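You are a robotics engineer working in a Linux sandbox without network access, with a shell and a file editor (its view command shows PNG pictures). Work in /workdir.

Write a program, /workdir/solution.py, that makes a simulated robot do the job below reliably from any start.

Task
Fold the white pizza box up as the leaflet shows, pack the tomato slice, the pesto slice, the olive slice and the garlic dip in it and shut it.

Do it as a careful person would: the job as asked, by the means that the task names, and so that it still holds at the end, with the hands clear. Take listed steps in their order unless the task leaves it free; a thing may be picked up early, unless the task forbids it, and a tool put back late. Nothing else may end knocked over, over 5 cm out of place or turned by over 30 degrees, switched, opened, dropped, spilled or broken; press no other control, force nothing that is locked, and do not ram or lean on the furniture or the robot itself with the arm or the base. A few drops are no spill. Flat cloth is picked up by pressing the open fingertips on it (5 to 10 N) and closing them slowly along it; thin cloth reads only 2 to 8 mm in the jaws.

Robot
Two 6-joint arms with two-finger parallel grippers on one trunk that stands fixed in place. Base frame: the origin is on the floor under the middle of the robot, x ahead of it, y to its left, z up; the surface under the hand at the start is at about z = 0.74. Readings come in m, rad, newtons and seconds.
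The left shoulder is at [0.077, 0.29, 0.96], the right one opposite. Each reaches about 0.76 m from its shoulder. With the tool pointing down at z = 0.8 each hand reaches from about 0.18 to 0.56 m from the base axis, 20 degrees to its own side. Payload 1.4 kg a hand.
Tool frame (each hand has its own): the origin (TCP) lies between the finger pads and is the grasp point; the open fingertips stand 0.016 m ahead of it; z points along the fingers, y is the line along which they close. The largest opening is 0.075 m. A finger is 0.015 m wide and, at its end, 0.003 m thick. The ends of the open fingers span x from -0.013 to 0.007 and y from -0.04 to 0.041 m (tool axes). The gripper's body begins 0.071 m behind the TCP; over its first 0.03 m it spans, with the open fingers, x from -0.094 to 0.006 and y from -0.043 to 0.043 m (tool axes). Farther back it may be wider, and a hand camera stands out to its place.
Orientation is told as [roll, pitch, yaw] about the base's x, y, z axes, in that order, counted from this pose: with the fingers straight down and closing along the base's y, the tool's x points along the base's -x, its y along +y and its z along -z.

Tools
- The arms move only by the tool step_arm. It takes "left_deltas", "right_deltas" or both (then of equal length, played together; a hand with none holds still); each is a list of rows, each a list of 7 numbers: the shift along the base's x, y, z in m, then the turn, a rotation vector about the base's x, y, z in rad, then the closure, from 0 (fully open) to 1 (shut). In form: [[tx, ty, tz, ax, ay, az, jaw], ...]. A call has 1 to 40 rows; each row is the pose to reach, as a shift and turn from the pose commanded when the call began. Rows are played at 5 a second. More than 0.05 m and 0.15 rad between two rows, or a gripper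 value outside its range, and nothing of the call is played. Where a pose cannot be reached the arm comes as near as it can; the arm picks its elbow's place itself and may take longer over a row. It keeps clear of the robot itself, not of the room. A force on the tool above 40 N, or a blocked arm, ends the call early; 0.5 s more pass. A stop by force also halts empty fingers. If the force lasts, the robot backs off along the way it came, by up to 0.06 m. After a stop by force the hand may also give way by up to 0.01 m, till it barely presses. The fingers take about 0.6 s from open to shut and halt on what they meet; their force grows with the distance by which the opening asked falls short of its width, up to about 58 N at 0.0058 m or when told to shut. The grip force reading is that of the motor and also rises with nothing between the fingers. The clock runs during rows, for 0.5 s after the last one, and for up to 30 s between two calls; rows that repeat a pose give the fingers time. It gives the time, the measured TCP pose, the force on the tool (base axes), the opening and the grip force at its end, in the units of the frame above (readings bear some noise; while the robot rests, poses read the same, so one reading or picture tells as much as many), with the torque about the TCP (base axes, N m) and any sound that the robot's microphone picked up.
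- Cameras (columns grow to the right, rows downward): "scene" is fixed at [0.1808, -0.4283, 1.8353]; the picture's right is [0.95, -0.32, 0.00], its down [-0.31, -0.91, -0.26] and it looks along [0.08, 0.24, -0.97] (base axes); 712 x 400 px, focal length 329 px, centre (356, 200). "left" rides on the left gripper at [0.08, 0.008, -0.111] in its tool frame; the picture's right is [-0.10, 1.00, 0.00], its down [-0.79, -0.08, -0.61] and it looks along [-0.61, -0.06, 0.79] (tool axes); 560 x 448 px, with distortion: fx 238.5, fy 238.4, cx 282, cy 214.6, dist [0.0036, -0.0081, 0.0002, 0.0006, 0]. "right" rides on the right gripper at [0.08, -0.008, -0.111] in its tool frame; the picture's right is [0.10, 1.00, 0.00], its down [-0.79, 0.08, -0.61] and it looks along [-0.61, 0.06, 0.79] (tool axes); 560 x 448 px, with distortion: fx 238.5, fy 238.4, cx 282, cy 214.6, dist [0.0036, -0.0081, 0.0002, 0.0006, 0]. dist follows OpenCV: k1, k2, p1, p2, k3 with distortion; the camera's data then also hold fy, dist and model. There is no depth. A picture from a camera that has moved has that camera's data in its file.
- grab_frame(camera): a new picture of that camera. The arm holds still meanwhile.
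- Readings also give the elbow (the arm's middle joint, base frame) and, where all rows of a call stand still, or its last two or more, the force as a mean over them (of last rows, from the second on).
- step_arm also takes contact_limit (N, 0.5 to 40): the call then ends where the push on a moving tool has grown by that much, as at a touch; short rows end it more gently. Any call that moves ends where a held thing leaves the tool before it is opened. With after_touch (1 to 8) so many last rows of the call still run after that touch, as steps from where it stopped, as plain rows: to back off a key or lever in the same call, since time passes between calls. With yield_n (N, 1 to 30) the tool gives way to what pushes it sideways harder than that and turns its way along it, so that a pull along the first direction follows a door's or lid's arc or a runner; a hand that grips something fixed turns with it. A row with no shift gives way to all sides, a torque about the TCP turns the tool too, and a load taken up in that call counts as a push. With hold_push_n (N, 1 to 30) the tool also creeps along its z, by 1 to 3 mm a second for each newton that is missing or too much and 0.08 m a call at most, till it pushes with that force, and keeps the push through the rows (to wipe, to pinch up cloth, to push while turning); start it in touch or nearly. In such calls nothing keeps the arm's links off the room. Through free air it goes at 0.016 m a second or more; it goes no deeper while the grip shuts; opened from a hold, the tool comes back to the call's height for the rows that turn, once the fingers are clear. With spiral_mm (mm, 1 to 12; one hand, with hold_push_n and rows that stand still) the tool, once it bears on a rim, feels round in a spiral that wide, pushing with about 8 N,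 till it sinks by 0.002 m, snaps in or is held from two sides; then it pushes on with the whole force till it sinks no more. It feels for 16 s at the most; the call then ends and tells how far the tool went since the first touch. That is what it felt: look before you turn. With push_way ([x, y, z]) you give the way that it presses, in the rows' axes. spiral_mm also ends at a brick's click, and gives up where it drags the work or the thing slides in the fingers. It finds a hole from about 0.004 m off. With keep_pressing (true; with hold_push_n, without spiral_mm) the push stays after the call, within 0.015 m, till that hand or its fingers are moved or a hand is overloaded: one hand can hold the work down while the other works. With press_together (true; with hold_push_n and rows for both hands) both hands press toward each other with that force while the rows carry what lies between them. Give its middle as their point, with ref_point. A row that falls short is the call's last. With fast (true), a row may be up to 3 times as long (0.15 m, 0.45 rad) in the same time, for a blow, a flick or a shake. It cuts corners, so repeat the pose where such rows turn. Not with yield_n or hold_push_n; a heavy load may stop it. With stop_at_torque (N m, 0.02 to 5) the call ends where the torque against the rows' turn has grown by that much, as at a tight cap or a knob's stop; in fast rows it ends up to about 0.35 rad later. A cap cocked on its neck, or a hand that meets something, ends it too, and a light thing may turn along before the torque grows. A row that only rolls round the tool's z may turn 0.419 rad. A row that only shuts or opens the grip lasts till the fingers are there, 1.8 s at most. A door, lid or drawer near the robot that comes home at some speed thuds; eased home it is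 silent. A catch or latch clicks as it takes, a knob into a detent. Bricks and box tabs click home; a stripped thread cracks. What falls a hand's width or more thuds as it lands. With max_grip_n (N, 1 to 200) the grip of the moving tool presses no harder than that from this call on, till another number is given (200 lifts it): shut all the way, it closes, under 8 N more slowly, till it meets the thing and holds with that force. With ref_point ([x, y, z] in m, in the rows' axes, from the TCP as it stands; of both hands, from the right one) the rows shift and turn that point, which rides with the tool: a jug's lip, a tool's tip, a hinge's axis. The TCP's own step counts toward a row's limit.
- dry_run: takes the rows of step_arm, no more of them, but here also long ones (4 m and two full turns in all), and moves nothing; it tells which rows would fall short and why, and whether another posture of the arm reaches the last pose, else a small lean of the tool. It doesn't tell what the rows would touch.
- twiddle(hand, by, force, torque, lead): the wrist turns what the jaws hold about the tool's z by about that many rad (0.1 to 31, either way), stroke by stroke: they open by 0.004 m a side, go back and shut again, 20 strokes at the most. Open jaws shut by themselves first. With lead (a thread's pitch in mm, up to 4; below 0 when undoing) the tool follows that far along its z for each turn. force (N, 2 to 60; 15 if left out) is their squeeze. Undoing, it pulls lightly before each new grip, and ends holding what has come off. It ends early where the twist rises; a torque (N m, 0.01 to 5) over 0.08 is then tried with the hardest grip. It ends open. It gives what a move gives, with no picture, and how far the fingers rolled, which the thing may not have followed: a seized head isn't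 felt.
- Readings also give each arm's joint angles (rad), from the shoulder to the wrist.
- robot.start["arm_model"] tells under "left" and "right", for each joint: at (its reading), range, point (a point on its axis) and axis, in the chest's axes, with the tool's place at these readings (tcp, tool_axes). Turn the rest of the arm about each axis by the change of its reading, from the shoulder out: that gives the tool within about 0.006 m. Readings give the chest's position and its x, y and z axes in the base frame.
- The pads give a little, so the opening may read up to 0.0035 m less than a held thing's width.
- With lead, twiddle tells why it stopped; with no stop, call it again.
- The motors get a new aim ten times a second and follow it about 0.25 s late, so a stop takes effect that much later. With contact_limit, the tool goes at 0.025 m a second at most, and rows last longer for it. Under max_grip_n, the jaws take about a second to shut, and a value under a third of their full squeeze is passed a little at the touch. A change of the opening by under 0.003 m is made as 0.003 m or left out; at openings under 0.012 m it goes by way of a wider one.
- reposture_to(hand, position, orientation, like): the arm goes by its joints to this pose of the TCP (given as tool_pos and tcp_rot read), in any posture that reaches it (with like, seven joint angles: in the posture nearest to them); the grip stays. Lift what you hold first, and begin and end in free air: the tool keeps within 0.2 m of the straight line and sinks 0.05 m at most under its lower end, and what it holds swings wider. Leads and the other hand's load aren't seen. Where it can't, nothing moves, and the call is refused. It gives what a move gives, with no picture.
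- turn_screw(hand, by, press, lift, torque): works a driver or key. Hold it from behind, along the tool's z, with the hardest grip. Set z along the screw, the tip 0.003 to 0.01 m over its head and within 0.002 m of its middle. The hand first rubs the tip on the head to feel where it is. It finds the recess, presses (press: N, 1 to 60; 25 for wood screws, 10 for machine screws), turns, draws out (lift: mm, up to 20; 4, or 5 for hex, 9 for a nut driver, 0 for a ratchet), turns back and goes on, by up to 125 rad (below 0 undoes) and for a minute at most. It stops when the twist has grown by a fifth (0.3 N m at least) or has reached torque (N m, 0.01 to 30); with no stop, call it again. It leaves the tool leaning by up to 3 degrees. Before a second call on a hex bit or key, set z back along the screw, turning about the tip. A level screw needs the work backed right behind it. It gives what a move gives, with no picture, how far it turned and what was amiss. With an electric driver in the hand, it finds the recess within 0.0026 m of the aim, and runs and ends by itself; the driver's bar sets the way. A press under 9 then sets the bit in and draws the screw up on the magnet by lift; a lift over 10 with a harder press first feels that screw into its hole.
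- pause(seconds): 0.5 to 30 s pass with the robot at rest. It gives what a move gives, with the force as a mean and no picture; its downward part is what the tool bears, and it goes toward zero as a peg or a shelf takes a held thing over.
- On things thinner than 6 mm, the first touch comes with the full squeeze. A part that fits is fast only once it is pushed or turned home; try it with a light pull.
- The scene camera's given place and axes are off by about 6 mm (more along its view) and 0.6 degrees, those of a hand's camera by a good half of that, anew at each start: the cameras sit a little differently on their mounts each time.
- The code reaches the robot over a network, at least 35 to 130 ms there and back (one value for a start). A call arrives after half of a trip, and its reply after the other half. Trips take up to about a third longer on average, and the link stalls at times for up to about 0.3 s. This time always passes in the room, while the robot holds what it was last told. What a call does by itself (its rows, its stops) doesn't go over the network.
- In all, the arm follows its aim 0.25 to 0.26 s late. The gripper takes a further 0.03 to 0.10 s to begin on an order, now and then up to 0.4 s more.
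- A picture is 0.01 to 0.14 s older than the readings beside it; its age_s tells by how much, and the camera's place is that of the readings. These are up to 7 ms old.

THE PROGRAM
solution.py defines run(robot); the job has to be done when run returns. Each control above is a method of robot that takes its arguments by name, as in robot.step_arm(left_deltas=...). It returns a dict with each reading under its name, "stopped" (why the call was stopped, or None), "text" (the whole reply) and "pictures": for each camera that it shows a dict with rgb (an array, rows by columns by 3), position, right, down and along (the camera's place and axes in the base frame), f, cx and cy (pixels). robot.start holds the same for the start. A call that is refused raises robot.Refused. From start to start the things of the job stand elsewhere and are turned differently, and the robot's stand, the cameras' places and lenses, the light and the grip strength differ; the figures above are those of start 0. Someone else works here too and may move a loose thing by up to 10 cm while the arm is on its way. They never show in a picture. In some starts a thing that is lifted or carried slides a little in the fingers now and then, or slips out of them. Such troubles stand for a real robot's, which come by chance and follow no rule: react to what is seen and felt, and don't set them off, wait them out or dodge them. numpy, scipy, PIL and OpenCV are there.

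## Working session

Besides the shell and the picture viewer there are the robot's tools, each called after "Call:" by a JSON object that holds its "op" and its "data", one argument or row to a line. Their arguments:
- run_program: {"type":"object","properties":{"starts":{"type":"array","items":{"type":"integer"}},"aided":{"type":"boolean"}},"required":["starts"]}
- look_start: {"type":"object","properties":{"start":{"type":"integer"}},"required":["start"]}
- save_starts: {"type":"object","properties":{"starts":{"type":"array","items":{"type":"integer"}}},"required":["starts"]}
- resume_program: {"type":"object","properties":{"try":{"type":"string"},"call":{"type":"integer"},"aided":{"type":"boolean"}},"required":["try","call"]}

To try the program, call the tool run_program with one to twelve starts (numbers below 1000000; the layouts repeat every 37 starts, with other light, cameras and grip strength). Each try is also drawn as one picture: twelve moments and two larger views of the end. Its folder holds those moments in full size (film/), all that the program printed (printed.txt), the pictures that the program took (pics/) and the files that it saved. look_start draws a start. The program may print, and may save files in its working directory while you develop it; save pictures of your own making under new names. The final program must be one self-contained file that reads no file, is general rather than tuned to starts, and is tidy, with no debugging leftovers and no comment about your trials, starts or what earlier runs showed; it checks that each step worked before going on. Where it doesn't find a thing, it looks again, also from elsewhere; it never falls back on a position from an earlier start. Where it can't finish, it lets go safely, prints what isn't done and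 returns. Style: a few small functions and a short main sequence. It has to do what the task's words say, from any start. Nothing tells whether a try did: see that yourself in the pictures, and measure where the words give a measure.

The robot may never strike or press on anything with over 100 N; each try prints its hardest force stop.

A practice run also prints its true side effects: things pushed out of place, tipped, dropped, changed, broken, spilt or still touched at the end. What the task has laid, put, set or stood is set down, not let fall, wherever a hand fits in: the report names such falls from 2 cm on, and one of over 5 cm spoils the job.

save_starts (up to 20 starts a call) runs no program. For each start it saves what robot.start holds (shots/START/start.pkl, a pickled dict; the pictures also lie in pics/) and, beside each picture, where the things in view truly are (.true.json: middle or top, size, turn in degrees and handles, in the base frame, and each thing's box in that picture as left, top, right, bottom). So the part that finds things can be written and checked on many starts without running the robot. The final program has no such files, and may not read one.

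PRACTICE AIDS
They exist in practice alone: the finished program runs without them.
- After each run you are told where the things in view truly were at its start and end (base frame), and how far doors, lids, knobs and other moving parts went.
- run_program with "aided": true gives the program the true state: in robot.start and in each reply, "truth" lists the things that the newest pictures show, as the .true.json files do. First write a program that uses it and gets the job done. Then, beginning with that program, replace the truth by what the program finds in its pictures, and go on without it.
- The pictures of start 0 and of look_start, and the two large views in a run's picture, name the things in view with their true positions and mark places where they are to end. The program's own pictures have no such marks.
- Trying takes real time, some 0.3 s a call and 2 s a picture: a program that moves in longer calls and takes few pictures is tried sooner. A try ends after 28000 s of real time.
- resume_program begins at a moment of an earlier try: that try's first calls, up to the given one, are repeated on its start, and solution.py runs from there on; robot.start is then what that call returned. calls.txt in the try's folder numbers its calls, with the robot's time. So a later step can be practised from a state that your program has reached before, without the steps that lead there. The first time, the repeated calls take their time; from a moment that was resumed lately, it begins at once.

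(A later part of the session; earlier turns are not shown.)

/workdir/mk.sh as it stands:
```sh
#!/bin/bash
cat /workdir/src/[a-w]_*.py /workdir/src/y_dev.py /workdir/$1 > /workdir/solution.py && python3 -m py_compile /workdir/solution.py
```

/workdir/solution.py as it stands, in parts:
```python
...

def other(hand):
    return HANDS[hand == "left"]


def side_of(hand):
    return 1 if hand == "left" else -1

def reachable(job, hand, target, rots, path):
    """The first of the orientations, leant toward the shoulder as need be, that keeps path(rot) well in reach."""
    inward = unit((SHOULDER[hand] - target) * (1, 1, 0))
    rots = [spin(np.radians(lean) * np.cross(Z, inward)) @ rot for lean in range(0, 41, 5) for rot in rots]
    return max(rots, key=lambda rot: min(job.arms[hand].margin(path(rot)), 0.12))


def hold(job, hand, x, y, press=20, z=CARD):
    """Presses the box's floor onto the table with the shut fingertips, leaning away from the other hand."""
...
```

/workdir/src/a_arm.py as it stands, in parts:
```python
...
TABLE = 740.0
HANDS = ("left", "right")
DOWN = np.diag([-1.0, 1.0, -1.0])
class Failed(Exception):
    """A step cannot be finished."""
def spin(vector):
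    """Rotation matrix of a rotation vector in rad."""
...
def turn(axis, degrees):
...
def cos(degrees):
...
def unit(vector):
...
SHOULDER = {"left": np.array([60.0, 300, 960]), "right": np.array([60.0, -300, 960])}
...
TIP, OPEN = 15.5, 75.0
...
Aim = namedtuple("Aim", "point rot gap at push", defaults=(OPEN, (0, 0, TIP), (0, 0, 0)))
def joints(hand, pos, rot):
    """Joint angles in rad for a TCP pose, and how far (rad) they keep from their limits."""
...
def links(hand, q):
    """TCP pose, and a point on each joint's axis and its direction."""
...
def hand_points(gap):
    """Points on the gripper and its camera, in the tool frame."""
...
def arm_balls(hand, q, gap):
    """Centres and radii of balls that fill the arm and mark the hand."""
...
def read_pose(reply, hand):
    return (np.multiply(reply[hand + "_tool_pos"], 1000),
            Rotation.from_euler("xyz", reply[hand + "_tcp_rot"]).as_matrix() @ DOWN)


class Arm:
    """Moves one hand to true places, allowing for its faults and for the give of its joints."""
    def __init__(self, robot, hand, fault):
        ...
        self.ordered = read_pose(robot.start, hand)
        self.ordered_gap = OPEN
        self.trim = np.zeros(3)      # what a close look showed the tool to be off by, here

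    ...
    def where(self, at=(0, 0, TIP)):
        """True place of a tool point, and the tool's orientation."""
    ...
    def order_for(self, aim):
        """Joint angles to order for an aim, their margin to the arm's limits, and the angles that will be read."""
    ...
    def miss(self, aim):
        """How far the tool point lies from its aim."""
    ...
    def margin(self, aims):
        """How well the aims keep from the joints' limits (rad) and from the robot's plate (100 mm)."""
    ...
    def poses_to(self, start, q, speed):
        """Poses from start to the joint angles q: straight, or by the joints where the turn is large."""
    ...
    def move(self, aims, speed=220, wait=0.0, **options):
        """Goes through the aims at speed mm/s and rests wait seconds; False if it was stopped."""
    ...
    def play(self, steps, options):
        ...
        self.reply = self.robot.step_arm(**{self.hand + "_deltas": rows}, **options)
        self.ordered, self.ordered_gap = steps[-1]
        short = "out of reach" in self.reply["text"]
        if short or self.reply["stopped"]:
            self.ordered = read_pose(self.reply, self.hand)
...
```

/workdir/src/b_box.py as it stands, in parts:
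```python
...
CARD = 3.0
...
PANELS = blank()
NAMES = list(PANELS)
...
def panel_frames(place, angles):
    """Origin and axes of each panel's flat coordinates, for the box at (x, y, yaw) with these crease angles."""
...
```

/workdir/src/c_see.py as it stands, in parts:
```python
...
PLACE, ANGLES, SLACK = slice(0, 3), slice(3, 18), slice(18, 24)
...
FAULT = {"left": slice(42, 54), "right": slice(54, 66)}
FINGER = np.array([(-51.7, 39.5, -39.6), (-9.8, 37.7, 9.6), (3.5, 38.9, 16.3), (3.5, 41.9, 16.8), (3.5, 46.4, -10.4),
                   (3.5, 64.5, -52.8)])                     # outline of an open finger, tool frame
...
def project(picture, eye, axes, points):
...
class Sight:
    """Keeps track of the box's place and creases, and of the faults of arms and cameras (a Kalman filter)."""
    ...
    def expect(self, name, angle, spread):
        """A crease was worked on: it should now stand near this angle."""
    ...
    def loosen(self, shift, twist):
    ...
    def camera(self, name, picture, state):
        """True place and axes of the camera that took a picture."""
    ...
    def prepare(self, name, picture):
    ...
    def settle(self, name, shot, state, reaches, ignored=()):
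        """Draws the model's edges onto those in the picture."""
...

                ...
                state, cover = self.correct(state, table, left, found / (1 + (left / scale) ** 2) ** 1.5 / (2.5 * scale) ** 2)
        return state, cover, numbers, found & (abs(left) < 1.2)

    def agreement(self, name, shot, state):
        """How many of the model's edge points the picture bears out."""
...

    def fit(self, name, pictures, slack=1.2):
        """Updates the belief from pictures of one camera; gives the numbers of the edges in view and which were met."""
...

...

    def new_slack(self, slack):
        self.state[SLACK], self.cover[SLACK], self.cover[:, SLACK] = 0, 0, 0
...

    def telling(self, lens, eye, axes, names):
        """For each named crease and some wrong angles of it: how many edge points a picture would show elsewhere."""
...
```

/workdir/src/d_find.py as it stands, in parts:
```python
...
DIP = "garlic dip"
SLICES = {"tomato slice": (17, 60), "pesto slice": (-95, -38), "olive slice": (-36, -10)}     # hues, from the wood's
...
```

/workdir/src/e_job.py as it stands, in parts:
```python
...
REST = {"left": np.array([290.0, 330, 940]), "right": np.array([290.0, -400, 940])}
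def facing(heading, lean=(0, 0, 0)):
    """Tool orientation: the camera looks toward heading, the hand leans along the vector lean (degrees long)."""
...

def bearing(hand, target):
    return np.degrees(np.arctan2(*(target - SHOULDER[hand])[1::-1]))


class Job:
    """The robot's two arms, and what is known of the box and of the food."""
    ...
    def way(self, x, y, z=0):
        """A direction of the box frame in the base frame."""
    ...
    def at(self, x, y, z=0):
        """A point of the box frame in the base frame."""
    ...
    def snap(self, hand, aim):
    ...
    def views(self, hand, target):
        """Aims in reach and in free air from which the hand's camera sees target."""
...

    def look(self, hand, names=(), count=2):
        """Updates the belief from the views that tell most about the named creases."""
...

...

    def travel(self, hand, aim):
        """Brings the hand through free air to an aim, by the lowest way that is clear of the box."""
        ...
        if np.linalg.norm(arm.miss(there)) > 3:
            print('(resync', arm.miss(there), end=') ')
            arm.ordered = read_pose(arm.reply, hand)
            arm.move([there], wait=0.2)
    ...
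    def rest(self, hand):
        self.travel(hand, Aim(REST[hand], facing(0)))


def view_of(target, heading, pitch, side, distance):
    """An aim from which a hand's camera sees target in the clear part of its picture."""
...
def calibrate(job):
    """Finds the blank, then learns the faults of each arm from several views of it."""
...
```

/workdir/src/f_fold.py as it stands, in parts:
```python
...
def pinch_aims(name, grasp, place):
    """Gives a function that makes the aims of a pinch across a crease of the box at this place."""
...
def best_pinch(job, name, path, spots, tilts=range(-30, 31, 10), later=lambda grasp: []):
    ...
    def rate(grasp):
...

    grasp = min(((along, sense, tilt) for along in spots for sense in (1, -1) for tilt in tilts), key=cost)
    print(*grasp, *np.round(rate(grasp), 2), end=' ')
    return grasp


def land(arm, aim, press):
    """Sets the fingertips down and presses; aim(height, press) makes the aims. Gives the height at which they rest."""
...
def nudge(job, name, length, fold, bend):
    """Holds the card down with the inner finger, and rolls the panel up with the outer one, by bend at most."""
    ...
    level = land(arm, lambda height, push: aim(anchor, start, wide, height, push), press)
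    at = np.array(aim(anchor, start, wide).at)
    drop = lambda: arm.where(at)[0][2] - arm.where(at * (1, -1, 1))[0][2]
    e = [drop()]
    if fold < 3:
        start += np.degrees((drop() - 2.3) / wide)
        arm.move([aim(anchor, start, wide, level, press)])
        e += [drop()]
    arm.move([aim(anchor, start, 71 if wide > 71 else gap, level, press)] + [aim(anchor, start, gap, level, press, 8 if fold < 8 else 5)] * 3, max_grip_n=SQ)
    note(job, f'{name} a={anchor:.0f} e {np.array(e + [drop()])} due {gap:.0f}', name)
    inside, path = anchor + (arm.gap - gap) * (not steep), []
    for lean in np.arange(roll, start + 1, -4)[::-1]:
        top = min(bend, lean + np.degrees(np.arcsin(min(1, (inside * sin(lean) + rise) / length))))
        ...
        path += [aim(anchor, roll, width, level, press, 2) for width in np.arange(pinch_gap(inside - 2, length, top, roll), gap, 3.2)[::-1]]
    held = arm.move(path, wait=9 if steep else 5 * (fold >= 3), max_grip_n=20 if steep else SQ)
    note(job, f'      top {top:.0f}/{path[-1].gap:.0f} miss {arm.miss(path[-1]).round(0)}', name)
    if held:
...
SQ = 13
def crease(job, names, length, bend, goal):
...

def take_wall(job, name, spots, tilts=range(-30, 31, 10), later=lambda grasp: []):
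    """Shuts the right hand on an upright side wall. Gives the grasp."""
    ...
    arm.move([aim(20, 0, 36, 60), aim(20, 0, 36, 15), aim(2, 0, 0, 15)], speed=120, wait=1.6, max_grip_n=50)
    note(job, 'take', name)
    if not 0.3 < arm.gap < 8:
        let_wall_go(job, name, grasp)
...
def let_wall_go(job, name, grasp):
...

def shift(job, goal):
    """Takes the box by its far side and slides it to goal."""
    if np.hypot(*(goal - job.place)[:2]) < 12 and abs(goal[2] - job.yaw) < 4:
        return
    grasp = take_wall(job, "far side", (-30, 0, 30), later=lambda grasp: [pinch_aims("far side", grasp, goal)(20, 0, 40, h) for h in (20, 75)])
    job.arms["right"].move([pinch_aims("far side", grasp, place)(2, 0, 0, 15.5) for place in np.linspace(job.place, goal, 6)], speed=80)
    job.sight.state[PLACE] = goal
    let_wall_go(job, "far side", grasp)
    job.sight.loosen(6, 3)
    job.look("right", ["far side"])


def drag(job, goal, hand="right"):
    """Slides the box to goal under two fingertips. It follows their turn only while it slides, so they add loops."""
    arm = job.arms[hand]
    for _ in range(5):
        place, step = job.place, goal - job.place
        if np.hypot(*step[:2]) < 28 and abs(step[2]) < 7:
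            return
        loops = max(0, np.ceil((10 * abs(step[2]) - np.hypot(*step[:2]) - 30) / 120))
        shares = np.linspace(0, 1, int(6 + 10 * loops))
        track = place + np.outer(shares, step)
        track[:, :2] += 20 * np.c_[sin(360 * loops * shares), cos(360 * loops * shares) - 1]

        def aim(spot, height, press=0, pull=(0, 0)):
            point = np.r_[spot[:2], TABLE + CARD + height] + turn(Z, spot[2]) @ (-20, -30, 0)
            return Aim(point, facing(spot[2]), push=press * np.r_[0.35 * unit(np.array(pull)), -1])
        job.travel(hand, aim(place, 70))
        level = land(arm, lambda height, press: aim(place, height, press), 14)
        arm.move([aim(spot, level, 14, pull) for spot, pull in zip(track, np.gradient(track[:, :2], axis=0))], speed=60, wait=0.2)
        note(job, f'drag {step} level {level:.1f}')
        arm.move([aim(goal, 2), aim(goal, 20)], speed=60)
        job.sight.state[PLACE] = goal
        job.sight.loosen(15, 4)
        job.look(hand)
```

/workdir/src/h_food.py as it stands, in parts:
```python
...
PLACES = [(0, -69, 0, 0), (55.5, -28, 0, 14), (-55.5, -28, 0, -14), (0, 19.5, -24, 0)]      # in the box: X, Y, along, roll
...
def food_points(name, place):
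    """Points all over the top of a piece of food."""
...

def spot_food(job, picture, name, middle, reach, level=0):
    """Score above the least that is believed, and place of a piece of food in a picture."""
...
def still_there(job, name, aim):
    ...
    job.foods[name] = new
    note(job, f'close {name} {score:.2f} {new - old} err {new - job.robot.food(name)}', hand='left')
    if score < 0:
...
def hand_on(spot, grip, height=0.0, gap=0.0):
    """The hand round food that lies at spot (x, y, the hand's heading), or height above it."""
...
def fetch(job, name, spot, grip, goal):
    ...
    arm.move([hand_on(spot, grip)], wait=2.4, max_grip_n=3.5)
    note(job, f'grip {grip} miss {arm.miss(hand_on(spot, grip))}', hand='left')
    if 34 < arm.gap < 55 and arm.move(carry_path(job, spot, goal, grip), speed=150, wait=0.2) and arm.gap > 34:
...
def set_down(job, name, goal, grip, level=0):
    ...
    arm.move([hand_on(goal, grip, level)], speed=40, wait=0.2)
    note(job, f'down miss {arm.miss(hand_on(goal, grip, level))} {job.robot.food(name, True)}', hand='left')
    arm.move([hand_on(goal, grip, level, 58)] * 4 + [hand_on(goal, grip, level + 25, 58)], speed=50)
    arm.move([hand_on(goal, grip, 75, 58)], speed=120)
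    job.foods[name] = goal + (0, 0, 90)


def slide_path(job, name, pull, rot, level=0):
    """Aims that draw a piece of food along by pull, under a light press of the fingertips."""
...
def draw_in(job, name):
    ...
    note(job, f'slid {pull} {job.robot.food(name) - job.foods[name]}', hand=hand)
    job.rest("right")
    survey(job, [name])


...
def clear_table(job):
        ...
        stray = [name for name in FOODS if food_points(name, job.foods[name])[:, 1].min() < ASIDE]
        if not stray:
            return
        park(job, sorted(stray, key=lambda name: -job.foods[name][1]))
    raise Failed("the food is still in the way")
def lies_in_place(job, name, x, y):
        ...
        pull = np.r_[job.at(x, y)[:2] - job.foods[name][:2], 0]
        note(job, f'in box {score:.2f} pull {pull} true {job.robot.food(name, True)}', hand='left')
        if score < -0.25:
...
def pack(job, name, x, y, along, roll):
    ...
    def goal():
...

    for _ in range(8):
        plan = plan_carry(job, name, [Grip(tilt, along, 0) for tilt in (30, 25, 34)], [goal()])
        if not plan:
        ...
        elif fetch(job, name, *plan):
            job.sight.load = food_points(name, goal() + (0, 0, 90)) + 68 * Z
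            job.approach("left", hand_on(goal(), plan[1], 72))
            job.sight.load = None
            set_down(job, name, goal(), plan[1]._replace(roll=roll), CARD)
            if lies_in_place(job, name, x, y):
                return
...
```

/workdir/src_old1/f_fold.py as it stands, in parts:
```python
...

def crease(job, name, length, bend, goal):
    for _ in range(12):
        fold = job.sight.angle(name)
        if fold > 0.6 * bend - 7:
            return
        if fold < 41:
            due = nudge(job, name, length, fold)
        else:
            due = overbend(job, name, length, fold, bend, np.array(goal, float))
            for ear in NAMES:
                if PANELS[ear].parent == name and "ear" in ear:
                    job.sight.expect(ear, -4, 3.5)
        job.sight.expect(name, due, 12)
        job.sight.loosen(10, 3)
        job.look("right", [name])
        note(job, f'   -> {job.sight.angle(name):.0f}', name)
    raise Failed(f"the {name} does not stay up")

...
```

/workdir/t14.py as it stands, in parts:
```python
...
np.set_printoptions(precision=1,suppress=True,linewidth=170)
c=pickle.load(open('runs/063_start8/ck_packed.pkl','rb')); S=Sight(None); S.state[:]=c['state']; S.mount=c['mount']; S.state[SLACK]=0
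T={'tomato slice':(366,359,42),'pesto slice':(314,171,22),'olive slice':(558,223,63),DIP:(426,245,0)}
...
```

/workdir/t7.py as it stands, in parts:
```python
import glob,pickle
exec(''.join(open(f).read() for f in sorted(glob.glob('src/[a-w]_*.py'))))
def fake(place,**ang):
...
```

```bash
cd /workdir; cp -r src src_old2; python3 - <<'E'
p='/workdir/src/a_arm.py'; s=open(p).read()
s=s.replace("        self.ordered_gap = OPEN\n","        self.ordered_gap, self.clicks = OPEN, 0\n")
s=s.replace('''        self.ordered, self.ordered_gap = steps[-1]
''','''        self.ordered, self.ordered_gap = steps[-1]
        self.clicks += str(self.reply.get("heard")).count("click")
''')
open(p,'w').write(s)

p='/workdir/src/c_see.py'; s=open(p).read()
i=s.index("    def fit(self"); j=s.index("    def new_slack(")
s=s[:i]+'''    def refine(self, name, shots, slack):
        """Updates the belief from pictures of one camera; tells of each edge point in view whether it was met."""
        unsure = np.flatnonzero(np.diag(self.cover)[ANGLES] > 4 ** 2)
        self.new_slack(slack)
        states = np.array([self.settle(name, shot, self.state, REACHES, unsure)[0] for shot in shots])
        for index in np.tile(ANGLES.start + unsure, 1 + (len(unsure) > 1)):
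            spread = self.cover[index, index] ** 0.5

            def merit(off):
                states[:, index] = self.state[index] + off
                return sum(self.agreement(name, *pair) for pair in zip(shots, states)) - (off / spread) ** 2
            merit(max(np.arange(-3.5 * spread, 3.5 * spread, 2.5), key=merit))
        met = []
        for shot, state in zip(shots, states):
            self.new_slack(slack)
            self.state[:], self.cover, found = self.settle(name, shot, state, (5, 3, 2))
            met += list(found)
        return np.array(met + [False])

    def seek(self, name, shots, slack):
        """Tries places all round the box's old one, and takes that which the pictures bear out best."""
        old, unsure = self.state[:2].copy(), np.flatnonzero(np.diag(self.cover)[ANGLES] > 4 ** 2)
        self.loosen(15, 4)
        self.new_slack(slack)

        def settled(shift):
            self.state[:2] = old + shift
            state = self.settle(name, shots[0], self.state, REACHES, unsure)[0]
            return sum(self.agreement(name, shot, state) for shot in shots), *state[PLACE]
        self.state[PLACE] = max(settled(shift) for shift in np.mgrid[-100:101:25, -100:101:25].reshape(2, -1).T
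                                if np.hypot(*shift) < 115)[1:]

    def fit(self, name, pictures, slack=1.2):
        """Updates the belief, also where the box has been moved; False if the pictures do not show it."""
        shots = [self.prepare(name, picture) for picture in pictures]
        if self.load is not None:
            hull = cv2.convexHull(np.int32(project(shots[0], *self.camera(name, shots[0], self.state), self.load)))
            cv2.polylines(cv2.fillConvexPoly(shots[0]["clear"], hull, 0), [hull], True, 0, 60)
        before = self.state.copy(), self.cover.copy()
        met = self.refine(name, shots, slack)
        if met.mean() < 0.38:
            unmoved = (self.state.copy(), self.cover) if met.mean() > 0.25 else before
            self.state[:], self.cover = before[0], before[1].copy()
            self.seek(name, shots, slack)
            moved = self.refine(name, shots, slack)
            note(None, f'   seek {name} {met.sum()}/{len(met)} -> {moved.sum()}/{len(moved)} {self.state[PLACE] - before[0][PLACE]}')
            if moved.mean() > 0.38 and moved.sum() > max(1.4 * met.sum(), 45):
                return True
            self.state[:], self.cover = unmoved
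        self.met = met  # dev
        return met.mean() > 0.25

'''+s[j:]
s=s.replace("return state, cover, numbers, found & (abs(left) < 1.2)","return state, cover, found & (abs(left) < 1.2)")
s=s.replace("FINGER = np.array(","REACHES = (30, 20, 12, 8, 5, 3)                              # pixels within which an edge is sought, round by round\nFINGER = np.array(")
open(p,'w').write(s)

p='/workdir/src/e_job.py'; s=open(p).read()
i=s.index("    def look("); j=s.index("    def travel(")
s=s[:i]+'''    def look(self, hand, names=()):
        """Updates the belief from the two views that tell most about the named creases, or from the next best."""
        origins, frames = panel_frames(self.sight.state[PLACE], self.sight.state[ANGLES])
        target = np.mean([origins[i] + frames[i] @ [*PANELS[NAMES[i]].corners.mean(0), 0]
                          for i in map(NAMES.index, names or ["floor"])], 0)
        aims = self.views(hand, target)
        told = np.array([self.sight.telling(self.sight.lens[hand], aim.point, aim.rot @ self.sight.mount[hand][1], names)
                         for aim in aims])
        for _ in range(3):
            known, pictures = 0, []
            for _ in range(2):
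                best = np.argmin(np.sum(1 / (known + told + 2), 1))
                known = known + told[best]
                told[[np.linalg.norm(aim.point - aims[best].point) < 90 for aim in aims]] = 0
                pictures.append(self.snap(hand, aims[best]))
            if self.sight.fit(hand, pictures):
                return
        raise Failed("the box is not to be seen")

    def approach(self, hand, aim):
        """Travels to an aim close over the box, and sees there by how much the fingertips are off."""
        arm, picture, expected = self.arms[hand], self.snap(hand, aim), self.place
        if self.sight.fit(hand, [picture], slack=4):
            slack, eye = self.sight.state[SLACK], self.sight.camera(hand, picture, self.sight.state)[0]
            arm.trim = slack[:3] + np.cross(slack[3:], arm.where()[0] - eye)
        if np.hypot(*(self.place - expected)[:2]) > 18:
            raise Failed("the box has been moved")

'''+s[j:]
s=s.replace("            print('(resync', arm.miss(there), end=') ')\n","")
s=s.replace('''        self.travel(hand, Aim(REST[hand], facing(0)))
''','''        if np.linalg.norm(self.arms[hand].where()[0] - REST[hand]) > 15:
            self.travel(hand, Aim(REST[hand], facing(0)))

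    def withdraw(self):
        """Lets go, and takes both hands out of the way."""
        for arm in self.arms.values():
            point, rot = arm.where()
            arm.ordered, gap = read_pose(arm.reply, arm.hand), min(OPEN, arm.gap + 20)
            ways = [[Aim(point, rot, gap)] * 4 + [Aim(point + way, rot, gap)] for way in (70 * Z, -70 * rot[:, 2], 20 * Z, 0)]
            if point[2] < TABLE + 110:
                arm.move(max(ways, key=lambda way: min(arm.margin(way), 0)), speed=80)
        for hand in HANDS:
            self.rest(hand)
''')
open(p,'w').write(s)

p='/workdir/src/f_fold.py'; s=open(p).read()
s=s.replace('''    grasp = min(((along, sense, tilt) for along in spots for sense in (1, -1) for tilt in tilts), key=cost)
    print(*grasp, *np.round(rate(grasp), 2), end=' ')
    return grasp
''','''    return min(((along, sense, tilt) for along in spots for sense in (1, -1) for tilt in tilts), key=cost)
''')
i=s.index("    at = np.array(aim(anchor, start, wide).at)"); j=s.index("    inside, path = ")
s=s[:i]+'''    if fold < 3:
        inner = np.array(aim(anchor, start, wide).at)
        start += np.degrees((arm.where(inner)[0][2] - arm.where(inner * (1, -1, 1))[0][2] - 2.3) / wide)
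        arm.move([aim(anchor, start, wide, level, press)])
    arm.move([aim(anchor, start, 71 if wide > 71 else gap, level, press)]
             + [aim(anchor, start, gap, level, press, 8 if fold < 8 else 5)] * 3, max_grip_n=13)
    note(None, f'{name} {fold:.0f} {grasp} lev {level:.1f} gap {arm.gap:.0f}/{gap:.0f}', end=' ')
'''+s[j:]
s=s.replace("max_grip_n=20 if steep else SQ)","max_grip_n=20 if steep else 13)")
s=s.replace("""    note(job, f'      top {top:.0f}/{path[-1].gap:.0f} miss {arm.miss(path[-1]).round(0)}', name)""","""    note(None, f'top {top:.0f} is {job.robot.angle(name):.0f}', end=' ')""")
i=s.index("SQ = 13"); j=s.index("def take_wall(")
s=s[:i]+'''def crease(job, name, length, bend, goal):
    """Works on a crease till it stays at goal or beyond."""
    seen = "inner wall" if name == "wall top" else name
    for _ in range(10):
        if job.sight.angle(seen) > goal:
            return
        job.sight.expect(seen, nudge(job, name, length, job.sight.angle(seen), bend), 12)
        for other_name, panel in PANELS.items():
            if name in (other_name, panel.parent) and other_name != seen and (name != seen or job.sight.angle(seen) > 70):
                job.sight.expect(other_name, -8 if name == seen else 3, 3.9)
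        job.sight.loosen(10, 3)
        job.look("right", [seen])
        note(job, f'-> {job.sight.angle(seen):.0f}', seen)
    raise Failed(f"the {name} does not stay up")


'''+s[j:]
s=s.replace("    note(job, 'take', name)\n","")
i=s.index("def shift(")
s=s[:i]+'''def shift(job, goal):
    """Takes the box by its far side and slides it to goal, turning it early on the way."""
    for _ in range(4):
        if np.hypot(*(goal - job.place)[:2]) < 12 and abs(goal[2] - job.yaw) < 3.5:
            return
        grasp = take_wall(job, "far side", (-30, 0, 30),
                          later=lambda grasp: [pinch_aims("far side", grasp, goal)(20, 0, 40, height) for height in (20, 75)])
        places = job.place + (goal - job.place) * np.minimum(np.outer(np.linspace(0, 1, 7), (1, 1, 2)), 1)
        job.arms["right"].move([pinch_aims("far side", grasp, place)(2, 0, 0, 15.5) for place in places], speed=80, wait=0.4)
        job.sight.state[PLACE] = goal
        let_wall_go(job, "far side", grasp)
        job.sight.loosen(6, 3)
        job.look("right", ["far side"])
        note(job, f'shifted {job.place}')
    raise Failed("the box does not come to its place")


def drag(job):
    """Slides the blank under two fingertips to where the right hand reaches round both its sides."""
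    arm = job.arms["right"]
    for _ in range(5):
        step = np.r_[np.clip(job.place[:2], (385, -380), (410, -150)) - job.place[:2], 0]
        if abs(step[0]) < 16 and abs(step[1]) < 35:
            return
        spot = job.at(0, 0, CARD)

        def aim(rot, share, height, press=0):
            return Aim(spot + share * step + height * Z, rot, push=press * (0.35 * (share > 0) * unit(step) - Z))

        rot = reachable(job, "right", spot, [facing(bearing("right", spot))], lambda rot: [aim(rot, 0, 70), aim(rot, 0, 0, 14)])
        job.approach("right", aim(rot, 0, 70))
        level = land(arm, lambda height, press: aim(rot, 0, height, press), 14)
        arm.move([aim(rot, share, level, 14) for share in np.linspace(0.1, 1, 6)], speed=60, wait=0.2)
        arm.move([aim(rot, 1, 2), aim(rot, 1, 20)], speed=60)
        job.sight.state[PLACE] += step
        job.sight.loosen(15, 4)
        job.look("right")
        note(job, f'drag {step} level {level:.1f} {job.place}')
    raise Failed("the blank does not slide")
'''
open(p,'w').write(s)
E
cat > src/g_two.py <<'E'


# ---------------------------------------------------------------- one hand holds the box, the other folds

SHUT_TIP = np.array([(x, s * y, z) for xs, y, z in (((-6, 6), 3, TIP), ((-20, 6), 7, 0)) for x in xs for s in (1, -1)])
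HEEL = np.array([-93, 0, -64.7])             # the corner of the gripper's body that lies behind the fingers
ROLL = ["front wall", "wall top", "inner wall"]


def side_of(hand):
    return 1 if hand == "left" else -1


def hold(job, hand, y, z=CARD, press=20):
    """Presses the box onto the table with the shut fingertips, leaning away from the other hand. Gives the way out."""
    def aim(height, push, rot):
        return Aim(job.at(0, y, z + height), rot, 4, push=-push * Z)

    rot = reachable(job, hand, job.at(0, y), [facing(job.yaw, job.way(0, 22 * side_of(hand)))],
                    lambda rot: [aim(0, press, rot), aim(85, 0, rot)])
    job.approach(hand, aim(85, 0, rot)._replace(gap=OPEN))
    job.arms[hand].move([aim(85, 0, rot)] * 3)
    level = land(job.arms[hand], lambda height, push: aim(height, push, rot), press)
    note(None, f'hold {level:.1f}', end=' ')
    return [aim(level, press / 2, rot), aim(level + 3, 0, rot), aim(80, 0, rot)]


def sweep(job, name, spot, rot, angles, force):
    """Aims that lower the shut fingertips behind a panel and push it, at a spot on it, through these angles."""
    def aim(angle, push=0, height=0):
        origin, frame = job.panel(name, {name: angle})
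        normal = frame[:, 2]
        reach = ((SHUT_TIP - (0, 0, TIP)) @ rot.T @ normal).max()
        return Aim(origin + frame @ (*spot, -CARD / 2) - reach * normal + height * Z, rot, 0, push=push * normal)

    return [aim(angles[0] - 14, height=38), aim(angles[0] - 14)] + [aim(angle, force) for angle in angles]


def fold_ear(job, hand, name, bend):
    """Sweeps an ear round its crease and holds it bent."""
    arm, spot = job.arms[hand], np.sign(PANELS[name].hinge) * (125, 137)

    def path(rot):
        return sweep(job, name, spot, rot, np.linspace(job.sight.angle(name), bend, 16), 1.5)

    rots = [facing(job.yaw - side_of(hand) * 90, job.way(x, 30 * side_of(hand))) for x in (0, 10)]
    first = path(reachable(job, hand, path(DOWN)[0].point, rots, path))[0]
    job.approach(hand, first._replace(point=first.point + 8 * Z, gap=OPEN))
    bending = path(first.rot)
    arm.move(bending[:1] * 3 + bending[1:], speed=100, wait=9)
    note(job, f'{name} miss {arm.miss(bending[-1])}', name, PANELS[name].parent, hand=hand)
    arm.move(sweep(job, name, spot, first.rot, np.linspace(85, bend, 6), 0)[::-1], speed=100)
    job.sight.expect(name, 0.6 * bend, 8)


def fold_front_ear(job, side):
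    """The right hand holds a side wall upright, the left one folds its ear in."""
    wall, ear, sign = side + " side", side + " front ear", 1 if side == "far" else -1
    for _ in range(3):
        grasp = take_wall(job, wall, [-65 * sign], [30 * sign])
        job.sight.expect(wall, 90, 2)
        fold_ear(job, "left", ear, 146)
        job.rest("left")
        let_wall_go(job, wall, grasp)
        job.sight.expect(wall, 88, 3)
        job.sight.loosen(5, 2)
        job.look("right", [ear])
        note(job, f'-> {job.sight.angle(ear):.0f}', ear, wall)
        if job.sight.angle(ear) > 76:
            return
    raise Failed(f"the {ear} does not stay in")


def fold_back_ears(job):
    """The left hand holds the floor down, the right one folds the ears in."""
    names = [side + " back ear" for side in ("far", "near")]
    for _ in range(3):
        job.rest("right")
        leave = hold(job, "left", 35)
        for name in names:
            if job.sight.angle(name) < 76:
                fold_ear(job, "right", name, 144)
        job.arms["left"].move(leave)
        job.rest("left")
        job.sight.loosen(4, 2)
        job.look("right", names)
        note(job, f'-> {[round(job.sight.angle(name)) for name in names]}', *names)
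        if min(map(job.sight.angle, names)) > 76:
            return
    raise Failed("the back ears do not stay in")


def roll_aim(job, x, tilt, wall, top, inner, radius, lean, push, spare):
    """The inner fingertip pushes on the inner wall; the outer one stands off the front wall by spare."""
    origin, frame = job.panel("inner wall", dict(zip(ROLL, (wall, top, inner))))
    point, forward = origin + frame @ (x, 156.5 + radius, -CARD / 2 - 1.5), job.way(0, 1)
    gap = np.clip(((job.at(0, 98 + 53 * cos(wall) + spare) - point) @ forward - 1.5) / cos(lean), 0, OPEN)
    force = push * frame[:, 2]
    if spare <= 0 and wall > 89:
        force = force * Z - 3 * forward
    return Aim(point, turn(forward, tilt) @ facing(job.yaw, lean * forward), gap, (-3, -gap / 2 - 1.5, TIP), force)


def roll_over(job):
    """Lifts the front wall by its free end and rolls that over the ears."""
    arm, (wall, top, inner) = job.arms["left"], map(job.sight.angle, ROLL)
    keys = [(-55, 20, 90, 25, 75, 37, 22, 7, 2), (-58, 26, 90, 30, 115, 36, 6, 7, 0), (-58, 26, 90, 55, 120, 34, 0, 0, -1)]
    if wall + top + inner < 60:
        keys = [(0, 0, wall + 8, top, inner + 5, 42, 43, 2, -30), (-20, 3, 45, top + 8, inner + 12, 38, 40, 4, -20),
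                (-45, 12, 90, 20, inner + 30, 37, 30, 5, 10)] + keys
        edge, rot = 96.5 + 53 * cos(wall) + 57.5 * cos(wall + top + inner), roll_aim(job, *keys[0]).rot
        job.approach("left", Aim(job.at(0, edge + 25, 75), rot))
        arm.move([Aim(job.at(0, edge + out, height), rot, 0) for out, height in ((25, 60),) * 3 + ((22, 5), (10, 4), (-3, 5))],
                 speed=100)
    else:
        keys = [(-45, 12, wall, top, inner - 20, 40, 30, 0, 14), (-50, 16, (wall + 90) / 2, top, inner, 38, 26, 5, 8)] + keys
        job.approach("left", roll_aim(job, *keys[0])._replace(point=roll_aim(job, *keys[0]).point + 40 * Z, gap=OPEN))
    arm.move([roll_aim(job, *key) for a, b in zip(keys, keys[1:]) for key in np.linspace(a, b, 7)[1:]], speed=70, max_grip_n=25)


def press_tabs(job):
    """The gripper's heel presses on the rolled wall while the fingers work it to and fro, till both tabs click home."""
    arm = job.arms["left"]

    def heel(push, gap, height=0):
        return Aim(job.at(55, 92.5, 58 + height), facing(job.yaw, job.way(26, 0)), gap, HEEL, -push * Z)

    arm.move([heel(5, 0)], speed=40, wait=1.4, max_grip_n=58)
    for push, grip in ((22, 13), (24, 15), (26, 14), (24, 17), (28, 15), (28, 12), (26, 20), (29, 14), (29, 17)):
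        if arm.clicks < 2:
            arm.move([heel(8, 14)] * 2 + [heel(push, 14)], speed=40, wait=2)
            arm.move([heel(8, 0), heel(push, 0)], wait=2.8, max_grip_n=grip)
            note(job, f'  {push} {grip} clicks {arm.clicks}', *ROLL, hand='left')
    gap = 25 if arm.clicks else 60
    if arm.clicks:
        arm.move([heel(28, 11)], wait=1.6)
    arm.move([heel(10, 11), heel(0, gap, 5), heel(0, gap, 5), heel(0, gap, 5),
              Aim(job.at(-55, 92 - 15 * (not arm.clicks), 75 + 25 * (not arm.clicks)), facing(job.yaw), gap)], speed=100)


def roll_front(job):
    """The right hand holds the floor down, the left one rolls the front wall over and locks it."""
    job.rest("left")
    leave = hold(job, "right", -40, press=24)
    job.arms["left"].clicks = 0
    roll_over(job)
    press_tabs(job)
    job.arms["right"].move(leave)
    locked = job.arms["left"].clicks > 0
    for name, angle in zip(ROLL, (90, 88, 92) if locked else (55, 28, 72)):
        job.sight.expect(name, angle, 2 if locked else 10)
    job.rest("left")
    job.sight.loosen(4, 2)
    job.look("right", ROLL)
    note(job, f'-> {[round(job.sight.angle(name)) for name in ROLL]}', *ROLL)
    if sum(map(job.sight.angle, ROLL)) < 250:
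        raise Failed("the front wall's tabs do not lock")


def raise_lid(job):
    """Takes the lid by its flap and swings it up together with the back wall."""
    def aim(grasp, angle, gap=0, out=0):
        held, hinge, pivot = pinch_aims("flap", grasp, job.place)(2, 0, gap, 15), job.way(-1, 0), job.at(0, -96.5, CARD / 2)
        rot = turn(hinge, min(angle * 0.8, 42)) @ held.rot
        return Aim(pivot + turn(hinge, angle) @ (held.point - pivot) - out * rot[:, 2], rot, gap, (held.at[0], 0, TIP))

    arm = job.arms["right"]
    job.rest("right")
    leave = hold(job, "left", 35)
    grasp = take_wall(job, "flap", (-20, 0, 20), later=lambda grasp: [aim(grasp, 90), aim(grasp, 45, 40, 50)])
    arm.move([aim(grasp, angle) for angle in np.linspace(0, 88, 13)], speed=120, wait=1)
    note(job, f'up {arm.miss(aim(grasp, 90))}', 'back wall', 'lid', 'flap')
    arm.move([aim(grasp, angle) for angle in np.linspace(88, 45, 6)] + [aim(grasp, 45, 40)] * 3 + [aim(grasp, 45, 40, 50)], speed=120)
    job.arms["left"].move(leave)
    for name, angle, spread in (("back wall", 25, 10), ("lid", 0, 3.9), ("flap", 80, 3.9)):
        job.sight.expect(name, angle, spread)
    job.rest("left")
    job.sight.loosen(4, 2)
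    job.look("right", ["back wall", "lid"])
    note(job, f"-> {job.sight.angle('back wall'):.0f} {job.sight.angle('lid'):.0f}", 'back wall', 'lid', 'flap')
    if job.sight.angle("back wall") < 10:
        raise Failed("the lid does not stay raised")


def shut_lid(job):
    """The left fingers hold the front wall and guide the flap in, while the right ones push the lid over."""
    def aim(wall, lid, radius, lean, off, push=1.5):
        origin, frame = job.panel("lid", {"back wall": wall, "lid": lid})
        return Aim(origin + frame @ (0, -149.5 - radius, -off), facing(job.yaw, job.way(-15, -lean)), 0, push=push * frame[:, 2])

    arm, wall, lid = job.arms["right"], job.sight.angle("back wall"), job.sight.angle("lid")
    leave = hold(job, "left", 90, 55, press=12)
    job.travel("right", aim(wall, lid, 215, 35, 35, 0))
    keys = [(wall, lid, 165, 35, 10), (90, lid, 165, 30, 5), (90, 45, 140, 22, 3), (90, 82, 110, 20, 2)]
    path = [aim(*key) for a, b in zip(keys, keys[1:]) for key in np.linspace(a, b, 9)[1:]]
    arm.move([aim(wall, lid, 165, 35, 35, 0)] + path, speed=100, wait=0.4)
    note(job, 'tucked', 'back wall', 'lid', 'flap', 'far wing', 'near wing')
    job.arms["left"].move(leave)
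    job.rest("left")
    for push, wait in ((4, 1), (10, 1), (18, 1), (5, 8)):
        arm.move([aim(90, 90, 130, 15, 1.5, push)], speed=60, wait=wait)
        note(job, f'push {push}', 'back wall', 'lid', 'flap', 'far wing', 'near wing')
    arm.move([aim(90, 90, 130, 15, off, 0) for off in (1.5, 40)], speed=40, wait=3)
    for name in ("back wall", "lid", "flap", "far wing", "near wing"):
        job.sight.expect(name, 90, 10 if name == "lid" else 2)
    job.sight.loosen(8, 2)
    job.look("right", ["lid"])
    note(job, f"-> {job.sight.angle('lid'):.0f}", 'back wall', 'lid', 'flap', 'far wing', 'near wing')
    if job.sight.angle("lid") < 84:
        raise Failed("the lid does not stay shut")
E
cat > src/m_main.py <<'E'


# ---------------------------------------------------------------- the job

STATION = np.array([378.0, -95, 6])           # where both hands reach all round the box


def bring_box(job):
    """Slides the box to where the next fold is made."""
    if min(job.sight.angle("far side"), job.sight.angle("near side")) > 80:
        job.rest("left")
        shift(job, STATION)
    else:
        drag(job)


def do(job, step, *details):
    """Does a step; after a mishap it clears the hands, finds the box anew and tries again."""
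    for tries_left in (3, 2, 1, 0):
        try:
            bring_box(job)
            step(job, *details)
            save(job, step.__name__ + ''.join(str(d)[:7].replace(' ', '') for d in details[:1]))
            return
        except Failed as mishap:
            note(job, f'MISHAP {mishap}')
            if not tries_left:
                raise
            job.withdraw()
            job.sight.loosen(10, 3)
            job.look("right")


def run(robot):
    job = Job(robot)
    try:
        calibrate(job)
        clear_table(job)
        save(job, 'clear')
        for side in ("far", "near"):
            do(job, crease, side + " side", 53.5, 155, 83)
        do(job, crease, "wall top", 57.5, 128, 11)
        for side in ("far", "near"):
            do(job, fold_front_ear, side)
        do(job, roll_front)
        do(job, fold_back_ears)
        for name in ("flap", "far wing", "near wing"):
            do(job, crease, name, 45, 128, 80)
        do(job, raise_lid)
        for name, place in zip([DIP, *SLICES], PLACES):
            do(job, pack, name, *place)
        do(job, shut_lid)
    except Failed as trouble:
        print("Not finished:", trouble)
    job.withdraw()
E
python3 - <<'E'
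p='/workdir/src/e_job.py'; s=open(p).read()
s=s.replace('''def bearing(hand''','''def other(hand):
    return HANDS[hand == "left"]


def bearing(hand''')
s=s.replace('''def view_of(''','''def reachable(job, hand, target, rots, path):
    """The first of the orientations, leant toward the shoulder as need be, that keeps path(rot) well in reach."""
    inward = unit((SHOULDER[hand] - target) * (1, 1, 0))
    rots = [spin(np.radians(lean) * np.cross(Z, inward)) @ rot for lean in range(0, 41, 5) for rot in rots]
    return max(rots, key=lambda rot: min(job.arms[hand].margin(path(rot)), 0.12))


def view_of(''')
open(p,'w').write(s)
p='/workdir/src/h_food.py'; s=open(p).read()
s=s.replace('''            job.sight.load = food_points(name, goal() + (0, 0, 90)) + 68 * Z
            job.approach("left", hand_on(goal(), plan[1], 72))
            job.sight.load = None
            set_down(job, name, goal(), plan[1]._replace(roll=roll), CARD)
''','''            spot, grip, over = plan
            job.sight.load = food_points(name, over + (0, 0, 90)) + 68 * Z
            try:
                job.approach("left", hand_on(over, grip, 72))
            except Failed:
                job.arms["left"].move(carry_path(job, over, spot, grip), speed=150)
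                set_down(job, name, spot, grip)
                raise
            finally:
                job.sight.load = None
            set_down(job, name, goal(), grip._replace(roll=roll), CARD)
''')
s=s.replace('''    for _ in range(8):
        plan = plan_carry(job, name, [Grip''','''    job.rest("right")
    for _ in range(8):
        plan = plan_carry(job, name, [Grip''')
s=s.replace("job.foods[name] = goal + (0, 0, 90)","job.foods[name] = np.add(goal, (0, 0, 90))")
s=s.replace('''        if not stray:
            return
''','''        if not stray:
            return job.rest("left")
''')
s=s.replace('''    note(job, f'close {name} {score:.2f} {new - old} err {new - job.robot.food(name)}', hand='left')''','''    note(None, f'{name[:3]} {score:.2f} moved {(new - old)[:2]} err {(new - job.robot.food(name))[:2]}', end=' ')''')
s=s.replace('''    note(job, f'grip {grip} miss {arm.miss(hand_on(spot, grip))}', hand='left')''','''    note(None, f'{tuple(grip)} gap {arm.gap:.0f}/{arm.reply["left_grip_force"]:.0f}')''')
s=s.replace('''    note(job, f'down miss {arm.miss(hand_on(goal, grip, level))} {job.robot.food(name, True)}', hand='left')\n''','')
s=s.replace('''        note(job, f'in box {score:.2f} pull {pull} true {job.robot.food(name, True)}', hand='left')''','''        note(None, f'  in box {score:.2f} pull {pull[:2]} true {job.robot.food(name, True)}')''')
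open(p,'w').write(s)
E
cat > src/y_dev.py <<'E'


import pickle, os, time, traceback
np.set_printoptions(precision=1, suppress=True, linewidth=170)
TRUE = {n: n.replace('far', 'left').replace('near', 'right').replace('wing', 'lid wing').replace('flap', 'lid flap') for n in NAMES}
class Spy:
    def __init__(s, robot): s.r, s.start, s.Refused, s.T, s.n, s.last = robot, robot.start, robot.Refused, {}, 0, robot.start; s.upd(robot.start)
    def upd(s, r):
        s.T.update({t['name'].replace('white pizza box ', ''): t for t in r.get('truth') or []})
        s.fresh = {t['name'].replace('white pizza box ', '') for t in r.get('truth') or []}
        if 'left_tool_pos' in r: s.last = r
    def __getattr__(s, k):
        def call(**kw):
            r = getattr(s.r, k)(**kw); s.n += 1; s.upd(r)
            extra = [l[:150] for l in r['text'].split('\n') if k != 'grab_frame' and not l.startswith(('left_', 'right_', 'chest', 'time', 'stopped', 'stops so far')) and 'allow a turn' not in l and l.strip()]
            if r.get('stopped') or extra: print('[!', s.n, (r.get('stopped') or '').split(';')[0].split('(the read')[0].replace('stopped in row', '').replace('the held thing left the tool', 'LEFT')[:90], *extra, end='] ')
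            return r
        return call
    def place(s):
        b = s.T.get('white pizza box')
        return np.array([b['centre'][0] * 1000, b['centre'][1] * 1000, b['yaw'] % 360 - 180]) if b else np.zeros(3)
    def food(s, n, box=False):
        t = s.T.get(n)
        if not t: return np.zeros(3)
        c = np.array(t['centre']) * 1000; b = s.place()
        if box: return np.r_[turn(Z, -b[2]) @ (c - (b[0], b[1], 740)), (t['yaw'] - b[2] + 90) % 180 - 90, t.get('tilt', 0)].round().astype(int)
        return np.array([c[0], c[1], t['yaw'] % 180])
    def angle(s, n): return s.T[TRUE[n]]['now'] if TRUE[n] in s.fresh and n != 'floor' else np.nan
    def angles(s): return {n: round(s.angle(n)) for n in NAMES if abs(s.angle(n)) > 2}
def note(job, text, *names, hand='right', end='\n'):
    if job is None: return print(text, end=end)
    s = job.robot; r = s.last
    print(text, '|', *['%.0f' % s.angle(n) for n in names], 'g%.0f/%.0f' % (r[hand + '_finger_gap'] * 1000, r[hand + '_grip_force']), 'F%d,%d,%d' % tuple(np.round(r[hand + '_force'])), 'box%d,%d,%d' % tuple(s.place().round(0)), s.T.get('white pizza box', {}).get('tilt') or '')
_fit = Sight.fit
def fit(self, name, picture, **kw):
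    before = (self.state.copy(), self.cover.copy()); self.met = np.zeros(1); ok = _fit(self, name, picture, **kw); s = self.robot
    true = np.array([s.angle(k) for k in NAMES]); err = self.state[ANGLES] - true
    pickle.dump((name, picture, before, self.mount, s.place(), true), open('fit_%03d.pkl' % s.n, 'wb'))
    if not ok or np.nanmax(np.r_[0, abs(err)]) > 7: print('{see', s.n, name[0], '%d/%d' % (self.met.sum(), len(self.met)), self.state[PLACE] - s.place(), *['%s %.0f%+.0f' % (k, t, e) for k, t, e in zip(NAMES, true.tolist(), err.tolist()) if abs(e) > 7], end='} ')
    return ok
Sight.fit = fit
T0 = time.time()
def save(job, tag):
    print('== %s call %d t %.0f' % (tag, job.robot.n, job.robot.last['time']))
    pickle.dump(dict(state=job.sight.state, cover=job.sight.cover, mount=job.sight.mount, lens=job.sight.lens, n=job.robot.n, extra={k: v for k, v in job.__dict__.items() if k not in ('robot', 'sight', 'arms', 'look')},
                     arms={h: (a.ordered, a.ordered_gap, {k: v for k, v in a.reply.items() if k != 'pictures'}) for h, a in job.arms.items()}), open('ck_%s.pkl' % tag, 'wb'))
def load(robot, path):
    c = pickle.load(open('/workdir/runs/' + path + '.pkl', 'rb')); job = Job.__new__(Job); job.robot = Spy(robot); job.sight = Sight(job.robot); job.robot.n = c['n']
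    job.sight.state[:], job.sight.cover, job.sight.mount = c['state'], c['cover'], c['mount']; job.sight.lens = c['lens']; job.arms = {}; job.foods = {}; job.__dict__.update(c['extra'])
    for h in HANDS:
        a = job.arms[h] = Arm.__new__(Arm); a.trim = np.zeros(3); a.clicks = 0; a.robot, a.hand, a.fault = job.robot, h, job.sight.state[FAULT[h]]; a.ordered, a.ordered_gap, a.reply = c['arms'][h]
    return job
_run = run
def run(robot):
    _run(Spy(robot)); print('.\n' * 1200)
E
echo > x0.py; ./mk.sh x0.py; grep -n "def other" src/*.py
```

```text
src/e_job.py:13:def other(hand):
```

```bash
cd /workdir; sed -i "s/print('.\\\\n' \* 1200)/print('=' * 2600)/" src/y_dev.py; tail -2 src/y_dev.py; cat > t18.py <<'E'
import t7,t15,sys,time,traceback
from t7 import *
from scipy.spatial.transform import Rotation
np.set_printoptions(precision=0,suppress=True,linewidth=170)
import importlib
src=''.join(open(f).read() for f in sorted(glob.glob('src/[a-w]_*.py')))
import re
src=re.sub(r'(?m)^(\s*)note\(.*$',r'\1pass',src)
G={}; exec(src,G)
c=pickle.load(open('runs/063_start8/ck_packed.pkl','rb'))
rng=np.random.default_rng(int(sys.argv[2]) if len(sys.argv)>2 else 0)
stats={}
def put(k,v):
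    d=stats.setdefault(cur[0],{}); d[k]=min(d.get(k,1e9),v)
cur=['']
def setpose(a,q,gap):
    pos,rot,_,_=links(a.hand,q); a.reply={a.hand+'_tool_pos':pos/1000,a.hand+'_tcp_rot':Rotation.from_matrix(rot@DOWN.T).as_euler('xyz'),a.hand+'_finger_gap':gap/1000}
def move(a,aims,speed=220,wait=0,**o):
    job=a.job; b=job.arms[other(a.hand)]; cb,rb=arm_balls(b.hand,joints(b.hand,*read_pose(b.reply,b.hand))[0],b.gap)
    for aim in aims:
        q,m,read=a.order_for(aim); m=min(m,a.margin([aim])); put('m'+a.hand[0],m*100)
        if m<0: raise G['Failed']('reach %s %s %.2f'%(a.hand,aim.point,m))
        poses=a.poses_to(a.ordered,q,220); a.ordered=poses[-1]; a.ordered_gap=aim.gap
        for p in poses[:-1:2]:
            qq,mm=joints(a.hand,*p); put('path'+a.hand[0],mm*100); ca,ra=arm_balls(a.hand,qq,aim.gap); put('apart',(cdist(ca,cb)-ra[:,None]-rb).min())
            pts=p[0]+hand_points(aim.gap)@p[1].T; put('plate',np.maximum(pts[:,0]-180,815-pts[:,2]).min())
        ca,ra=arm_balls(a.hand,read,aim.gap); put('apart',(cdist(ca,cb)-ra[:,None]-rb).min())
        setpose(a,read,45 if aim.gap==0 and ('pack' in cur[0] or 'clear' in cur[0]) and a.hand=='left' else max(aim.gap,2))
    if o.get('max_grip_n')==13 and a.hand=='left': a.clicks=2
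    return True
G['Arm'].move=move
def fit(s,name,p,slack=1.2):
    s.cover[3:18,3:18]=np.eye(15); return True
G['Sight'].fit=fit; G['Job'].grab=lambda s,c:None
def spot_food(job,p,name,middle,reach,level=0): return 0.2,np.array(job.foods.get(name,job.true[name]),float)
G['spot_food']=spot_food
_sp=G['slide_path']
def slide_path(job,name,pull,rot,level=0): job.last=name,pull; return _sp(job,name,pull,rot,level)
G['slide_path']=slide_path
_di=G['draw_in']
def draw_in(job,name): _di(job,name); job.foods[name]=job.foods[name]+job.last[1]*.9
G['draw_in']=draw_in
def do(job,step,*d):
    cur[0]='bring'; G['bring_box'](job)
    if step.__name__!='crease' or 'side' not in d[0]: job.sight.state[:3]=G['STATION']+rng.uniform(-1,1,3)*(8,8,3.4)
    cur[0]=step.__name__+''.join(str(x)[:8] for x in d[:1]); step(job,*d)
G['do']=do; G['save']=lambda *a:None; G['calibrate']=lambda job:cur.__setitem__(0,'clear')
if len(sys.argv)>3: G['STATION']=np.array(eval(sys.argv[3]),float)
for s,place,foods in t15.layouts():
    if s not in eval(sys.argv[1]): continue
    job=G['Job'].__new__(G['Job']); job.sight=G['Sight'](None); job.sight.mount,job.sight.lens=c['mount'],c['lens']; job.arms={}; job.foods={}; job.true=foods; job.sight.state[:3]=place
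    for h in HANDS:
        a=job.arms[h]=G['Arm'].__new__(G['Arm']); a.hand,a.fault,a.trim,a.job,a.clicks=h,job.sight.state[FAULT[h]],np.zeros(3),job,0
        job.sight.state[FAULT[h]][:9]+=rng.normal(size=9)*np.r_[[.012]*3,[.025]*3,[.008]*3]
        q=a.order_for(Aim(REST[h],facing(0)))[0]; setpose(a,q,75); a.ordered=links(h,q)[:2]; a.ordered_gap=75
    J=G['Job']; G['Job']=lambda r:job; t0=time.time()
    try: G['run'](None)
    except Exception: traceback.print_exc()
    G['Job']=J; print(s,cur[0],'%.0fs'%(time.time()-t0),end='; ')
print()
for k,d in stats.items(): print('%-22s'%k,*['%s %.0f'%kv for kv in sorted(d.items())])
E
python3 t18.py '(0,4,14,19)'
```

```text
def run(robot):
    _run(Spy(robot)); print('=' * 2600)
0 bring 1s; 4 creasefar side 1s; 14 bring 2s; 19 bring 1s; 
clear                  apart 205 ml 10 pathl 15 plate 19
bring                  apart 295 mr 24 pathr 28 plate 20
creasefar side         apart 310 mr 48 pathr 30 plate 20Traceback (most recent call last):
  File "/workdir/t18.py", line 57, in <module>
    try: G['run'](None)
         ~~~~~~~~^^^^^^
  File "<string>", line 1505, in run
  File "/workdir/t18.py", line 44, in do
    cur[0]='bring'; G['bring_box'](job)
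                    ~~~~~~~~~~~~~~^^^^^
  File "<string>", line 1478, in bring_box
  File "<string>", line 1029, in drag
  File "<string>", line 782, in approach
  File "<string>", line 408, in camera
  File "<string>", line 335, in told_pose
TypeError: 'NoneType' object is not subscriptable
Traceback (most recent call last):
  File "/workdir/t18.py", line 57, in <module>
    try: G['run'](None)
         ~~~~~~~~^^^^^^
  File "<string>", line 1505, in run
  File "/workdir/t18.py", line 46, in do
    cur[0]=step.__name__+''.join(str(x)[:8] for x in d[:1]); step(job,*d)
                                                             ~~~~^^^^^^^^
  File "<string>", line 971, in crease
  File "<string>", line 937, in nudge
  File "<string>", line 782, in approach
  File "<string>", line 408, in camera
  File "<string>", line 335, in told_pose
TypeError: 'NoneType' object is not subscriptable
Traceback (most recent call last):
  File "/workdir/t18.py", line 57, in <module>
    try: G['run'](None)
         ~~~~~~~~^^^^^^
  File "<string>", line 1505, in run
  File "/workdir/t18.py", line 44, in do
    cur[0]='bring'; G['bring_box'](job)
                    ~~~~~~~~~~~~~~^^^^^
  File "<string>", line 1478, in bring_box
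  File "<string>", line 1029, in drag
  File "<string>", line 782, in approach
  File "<string>", line 408, in camera
  File "<string>", line 335, in told_pose
TypeError: 'NoneType' object is not subscriptable
Traceback (most recent call last):
  File "/workdir/t18.py", line 57, in <module>
    try: G['run'](None)
         ~~~~~~~~^^^^^^
  File "<string>", line 1505, in run
  File "/workdir/t18.py", line 44, in do
    cur[0]='bring'; G['bring_box'](job)
                    ~~~~~~~~~~~~~~^^^^^
  File "<string>", line 1478, in bring_box
  File "<string>", line 1029, in drag
  File "<string>", line 782, in approach
  File "<string>", line 408, in camera
  File "<string>", line 335, in told_pose
TypeError: 'NoneType' object is not subscriptable
```

```bash
cd /workdir; sed -i "s/^G\['Sight'\].fit=fit;/G['Job'].approach=lambda s,h,a:s.travel(h,a); G['Sight'].fit=fit;/; s/except Exception: traceback.print_exc()/except Exception: print(traceback.format_exc()[-400:])/" t18.py; python3 t18.py '(0,4,14,19)'; wc -l src/*.py | tail -1
```

```text
Not finished: the flap does not stay up
0 creaseflap 17s; Not finished: the flap does not stay up
4 creaseflap 17s; Not finished: the flap does not stay up
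14 creaseflap 18s; Not finished: the flap does not stay up
19 creaseflap 18s; 
clear                  apart 194 ml 10 pathl 14 plate 15
bring                  apart 188 mr 17 pathr 19 plate 20
creasefar side         apart 209 mr 13 pathr 16 plate 27
creasenear sid         apart 235 mr 12 pathr 13 plate -32
creasewall top         apart 93 mr 17 pathr 19 plate 39
fold_front_earfar      apart 39 ml 10 mr 35 pathl 31 pathr 51 plate 20
fold_front_earnear     apart 19 ml 1 mr 25 pathl 33 pathr 28 plate 5
roll_front             apart 59 ml 10 mr 22 pathl 31 pathr 23 plate 16
fold_back_ears         apart 39 ml 10 mr 10 pathl 30 pathr 22 plate 14
creaseflap             apart 366 mr 10 pathr 28 plate 31
 1574 total
```

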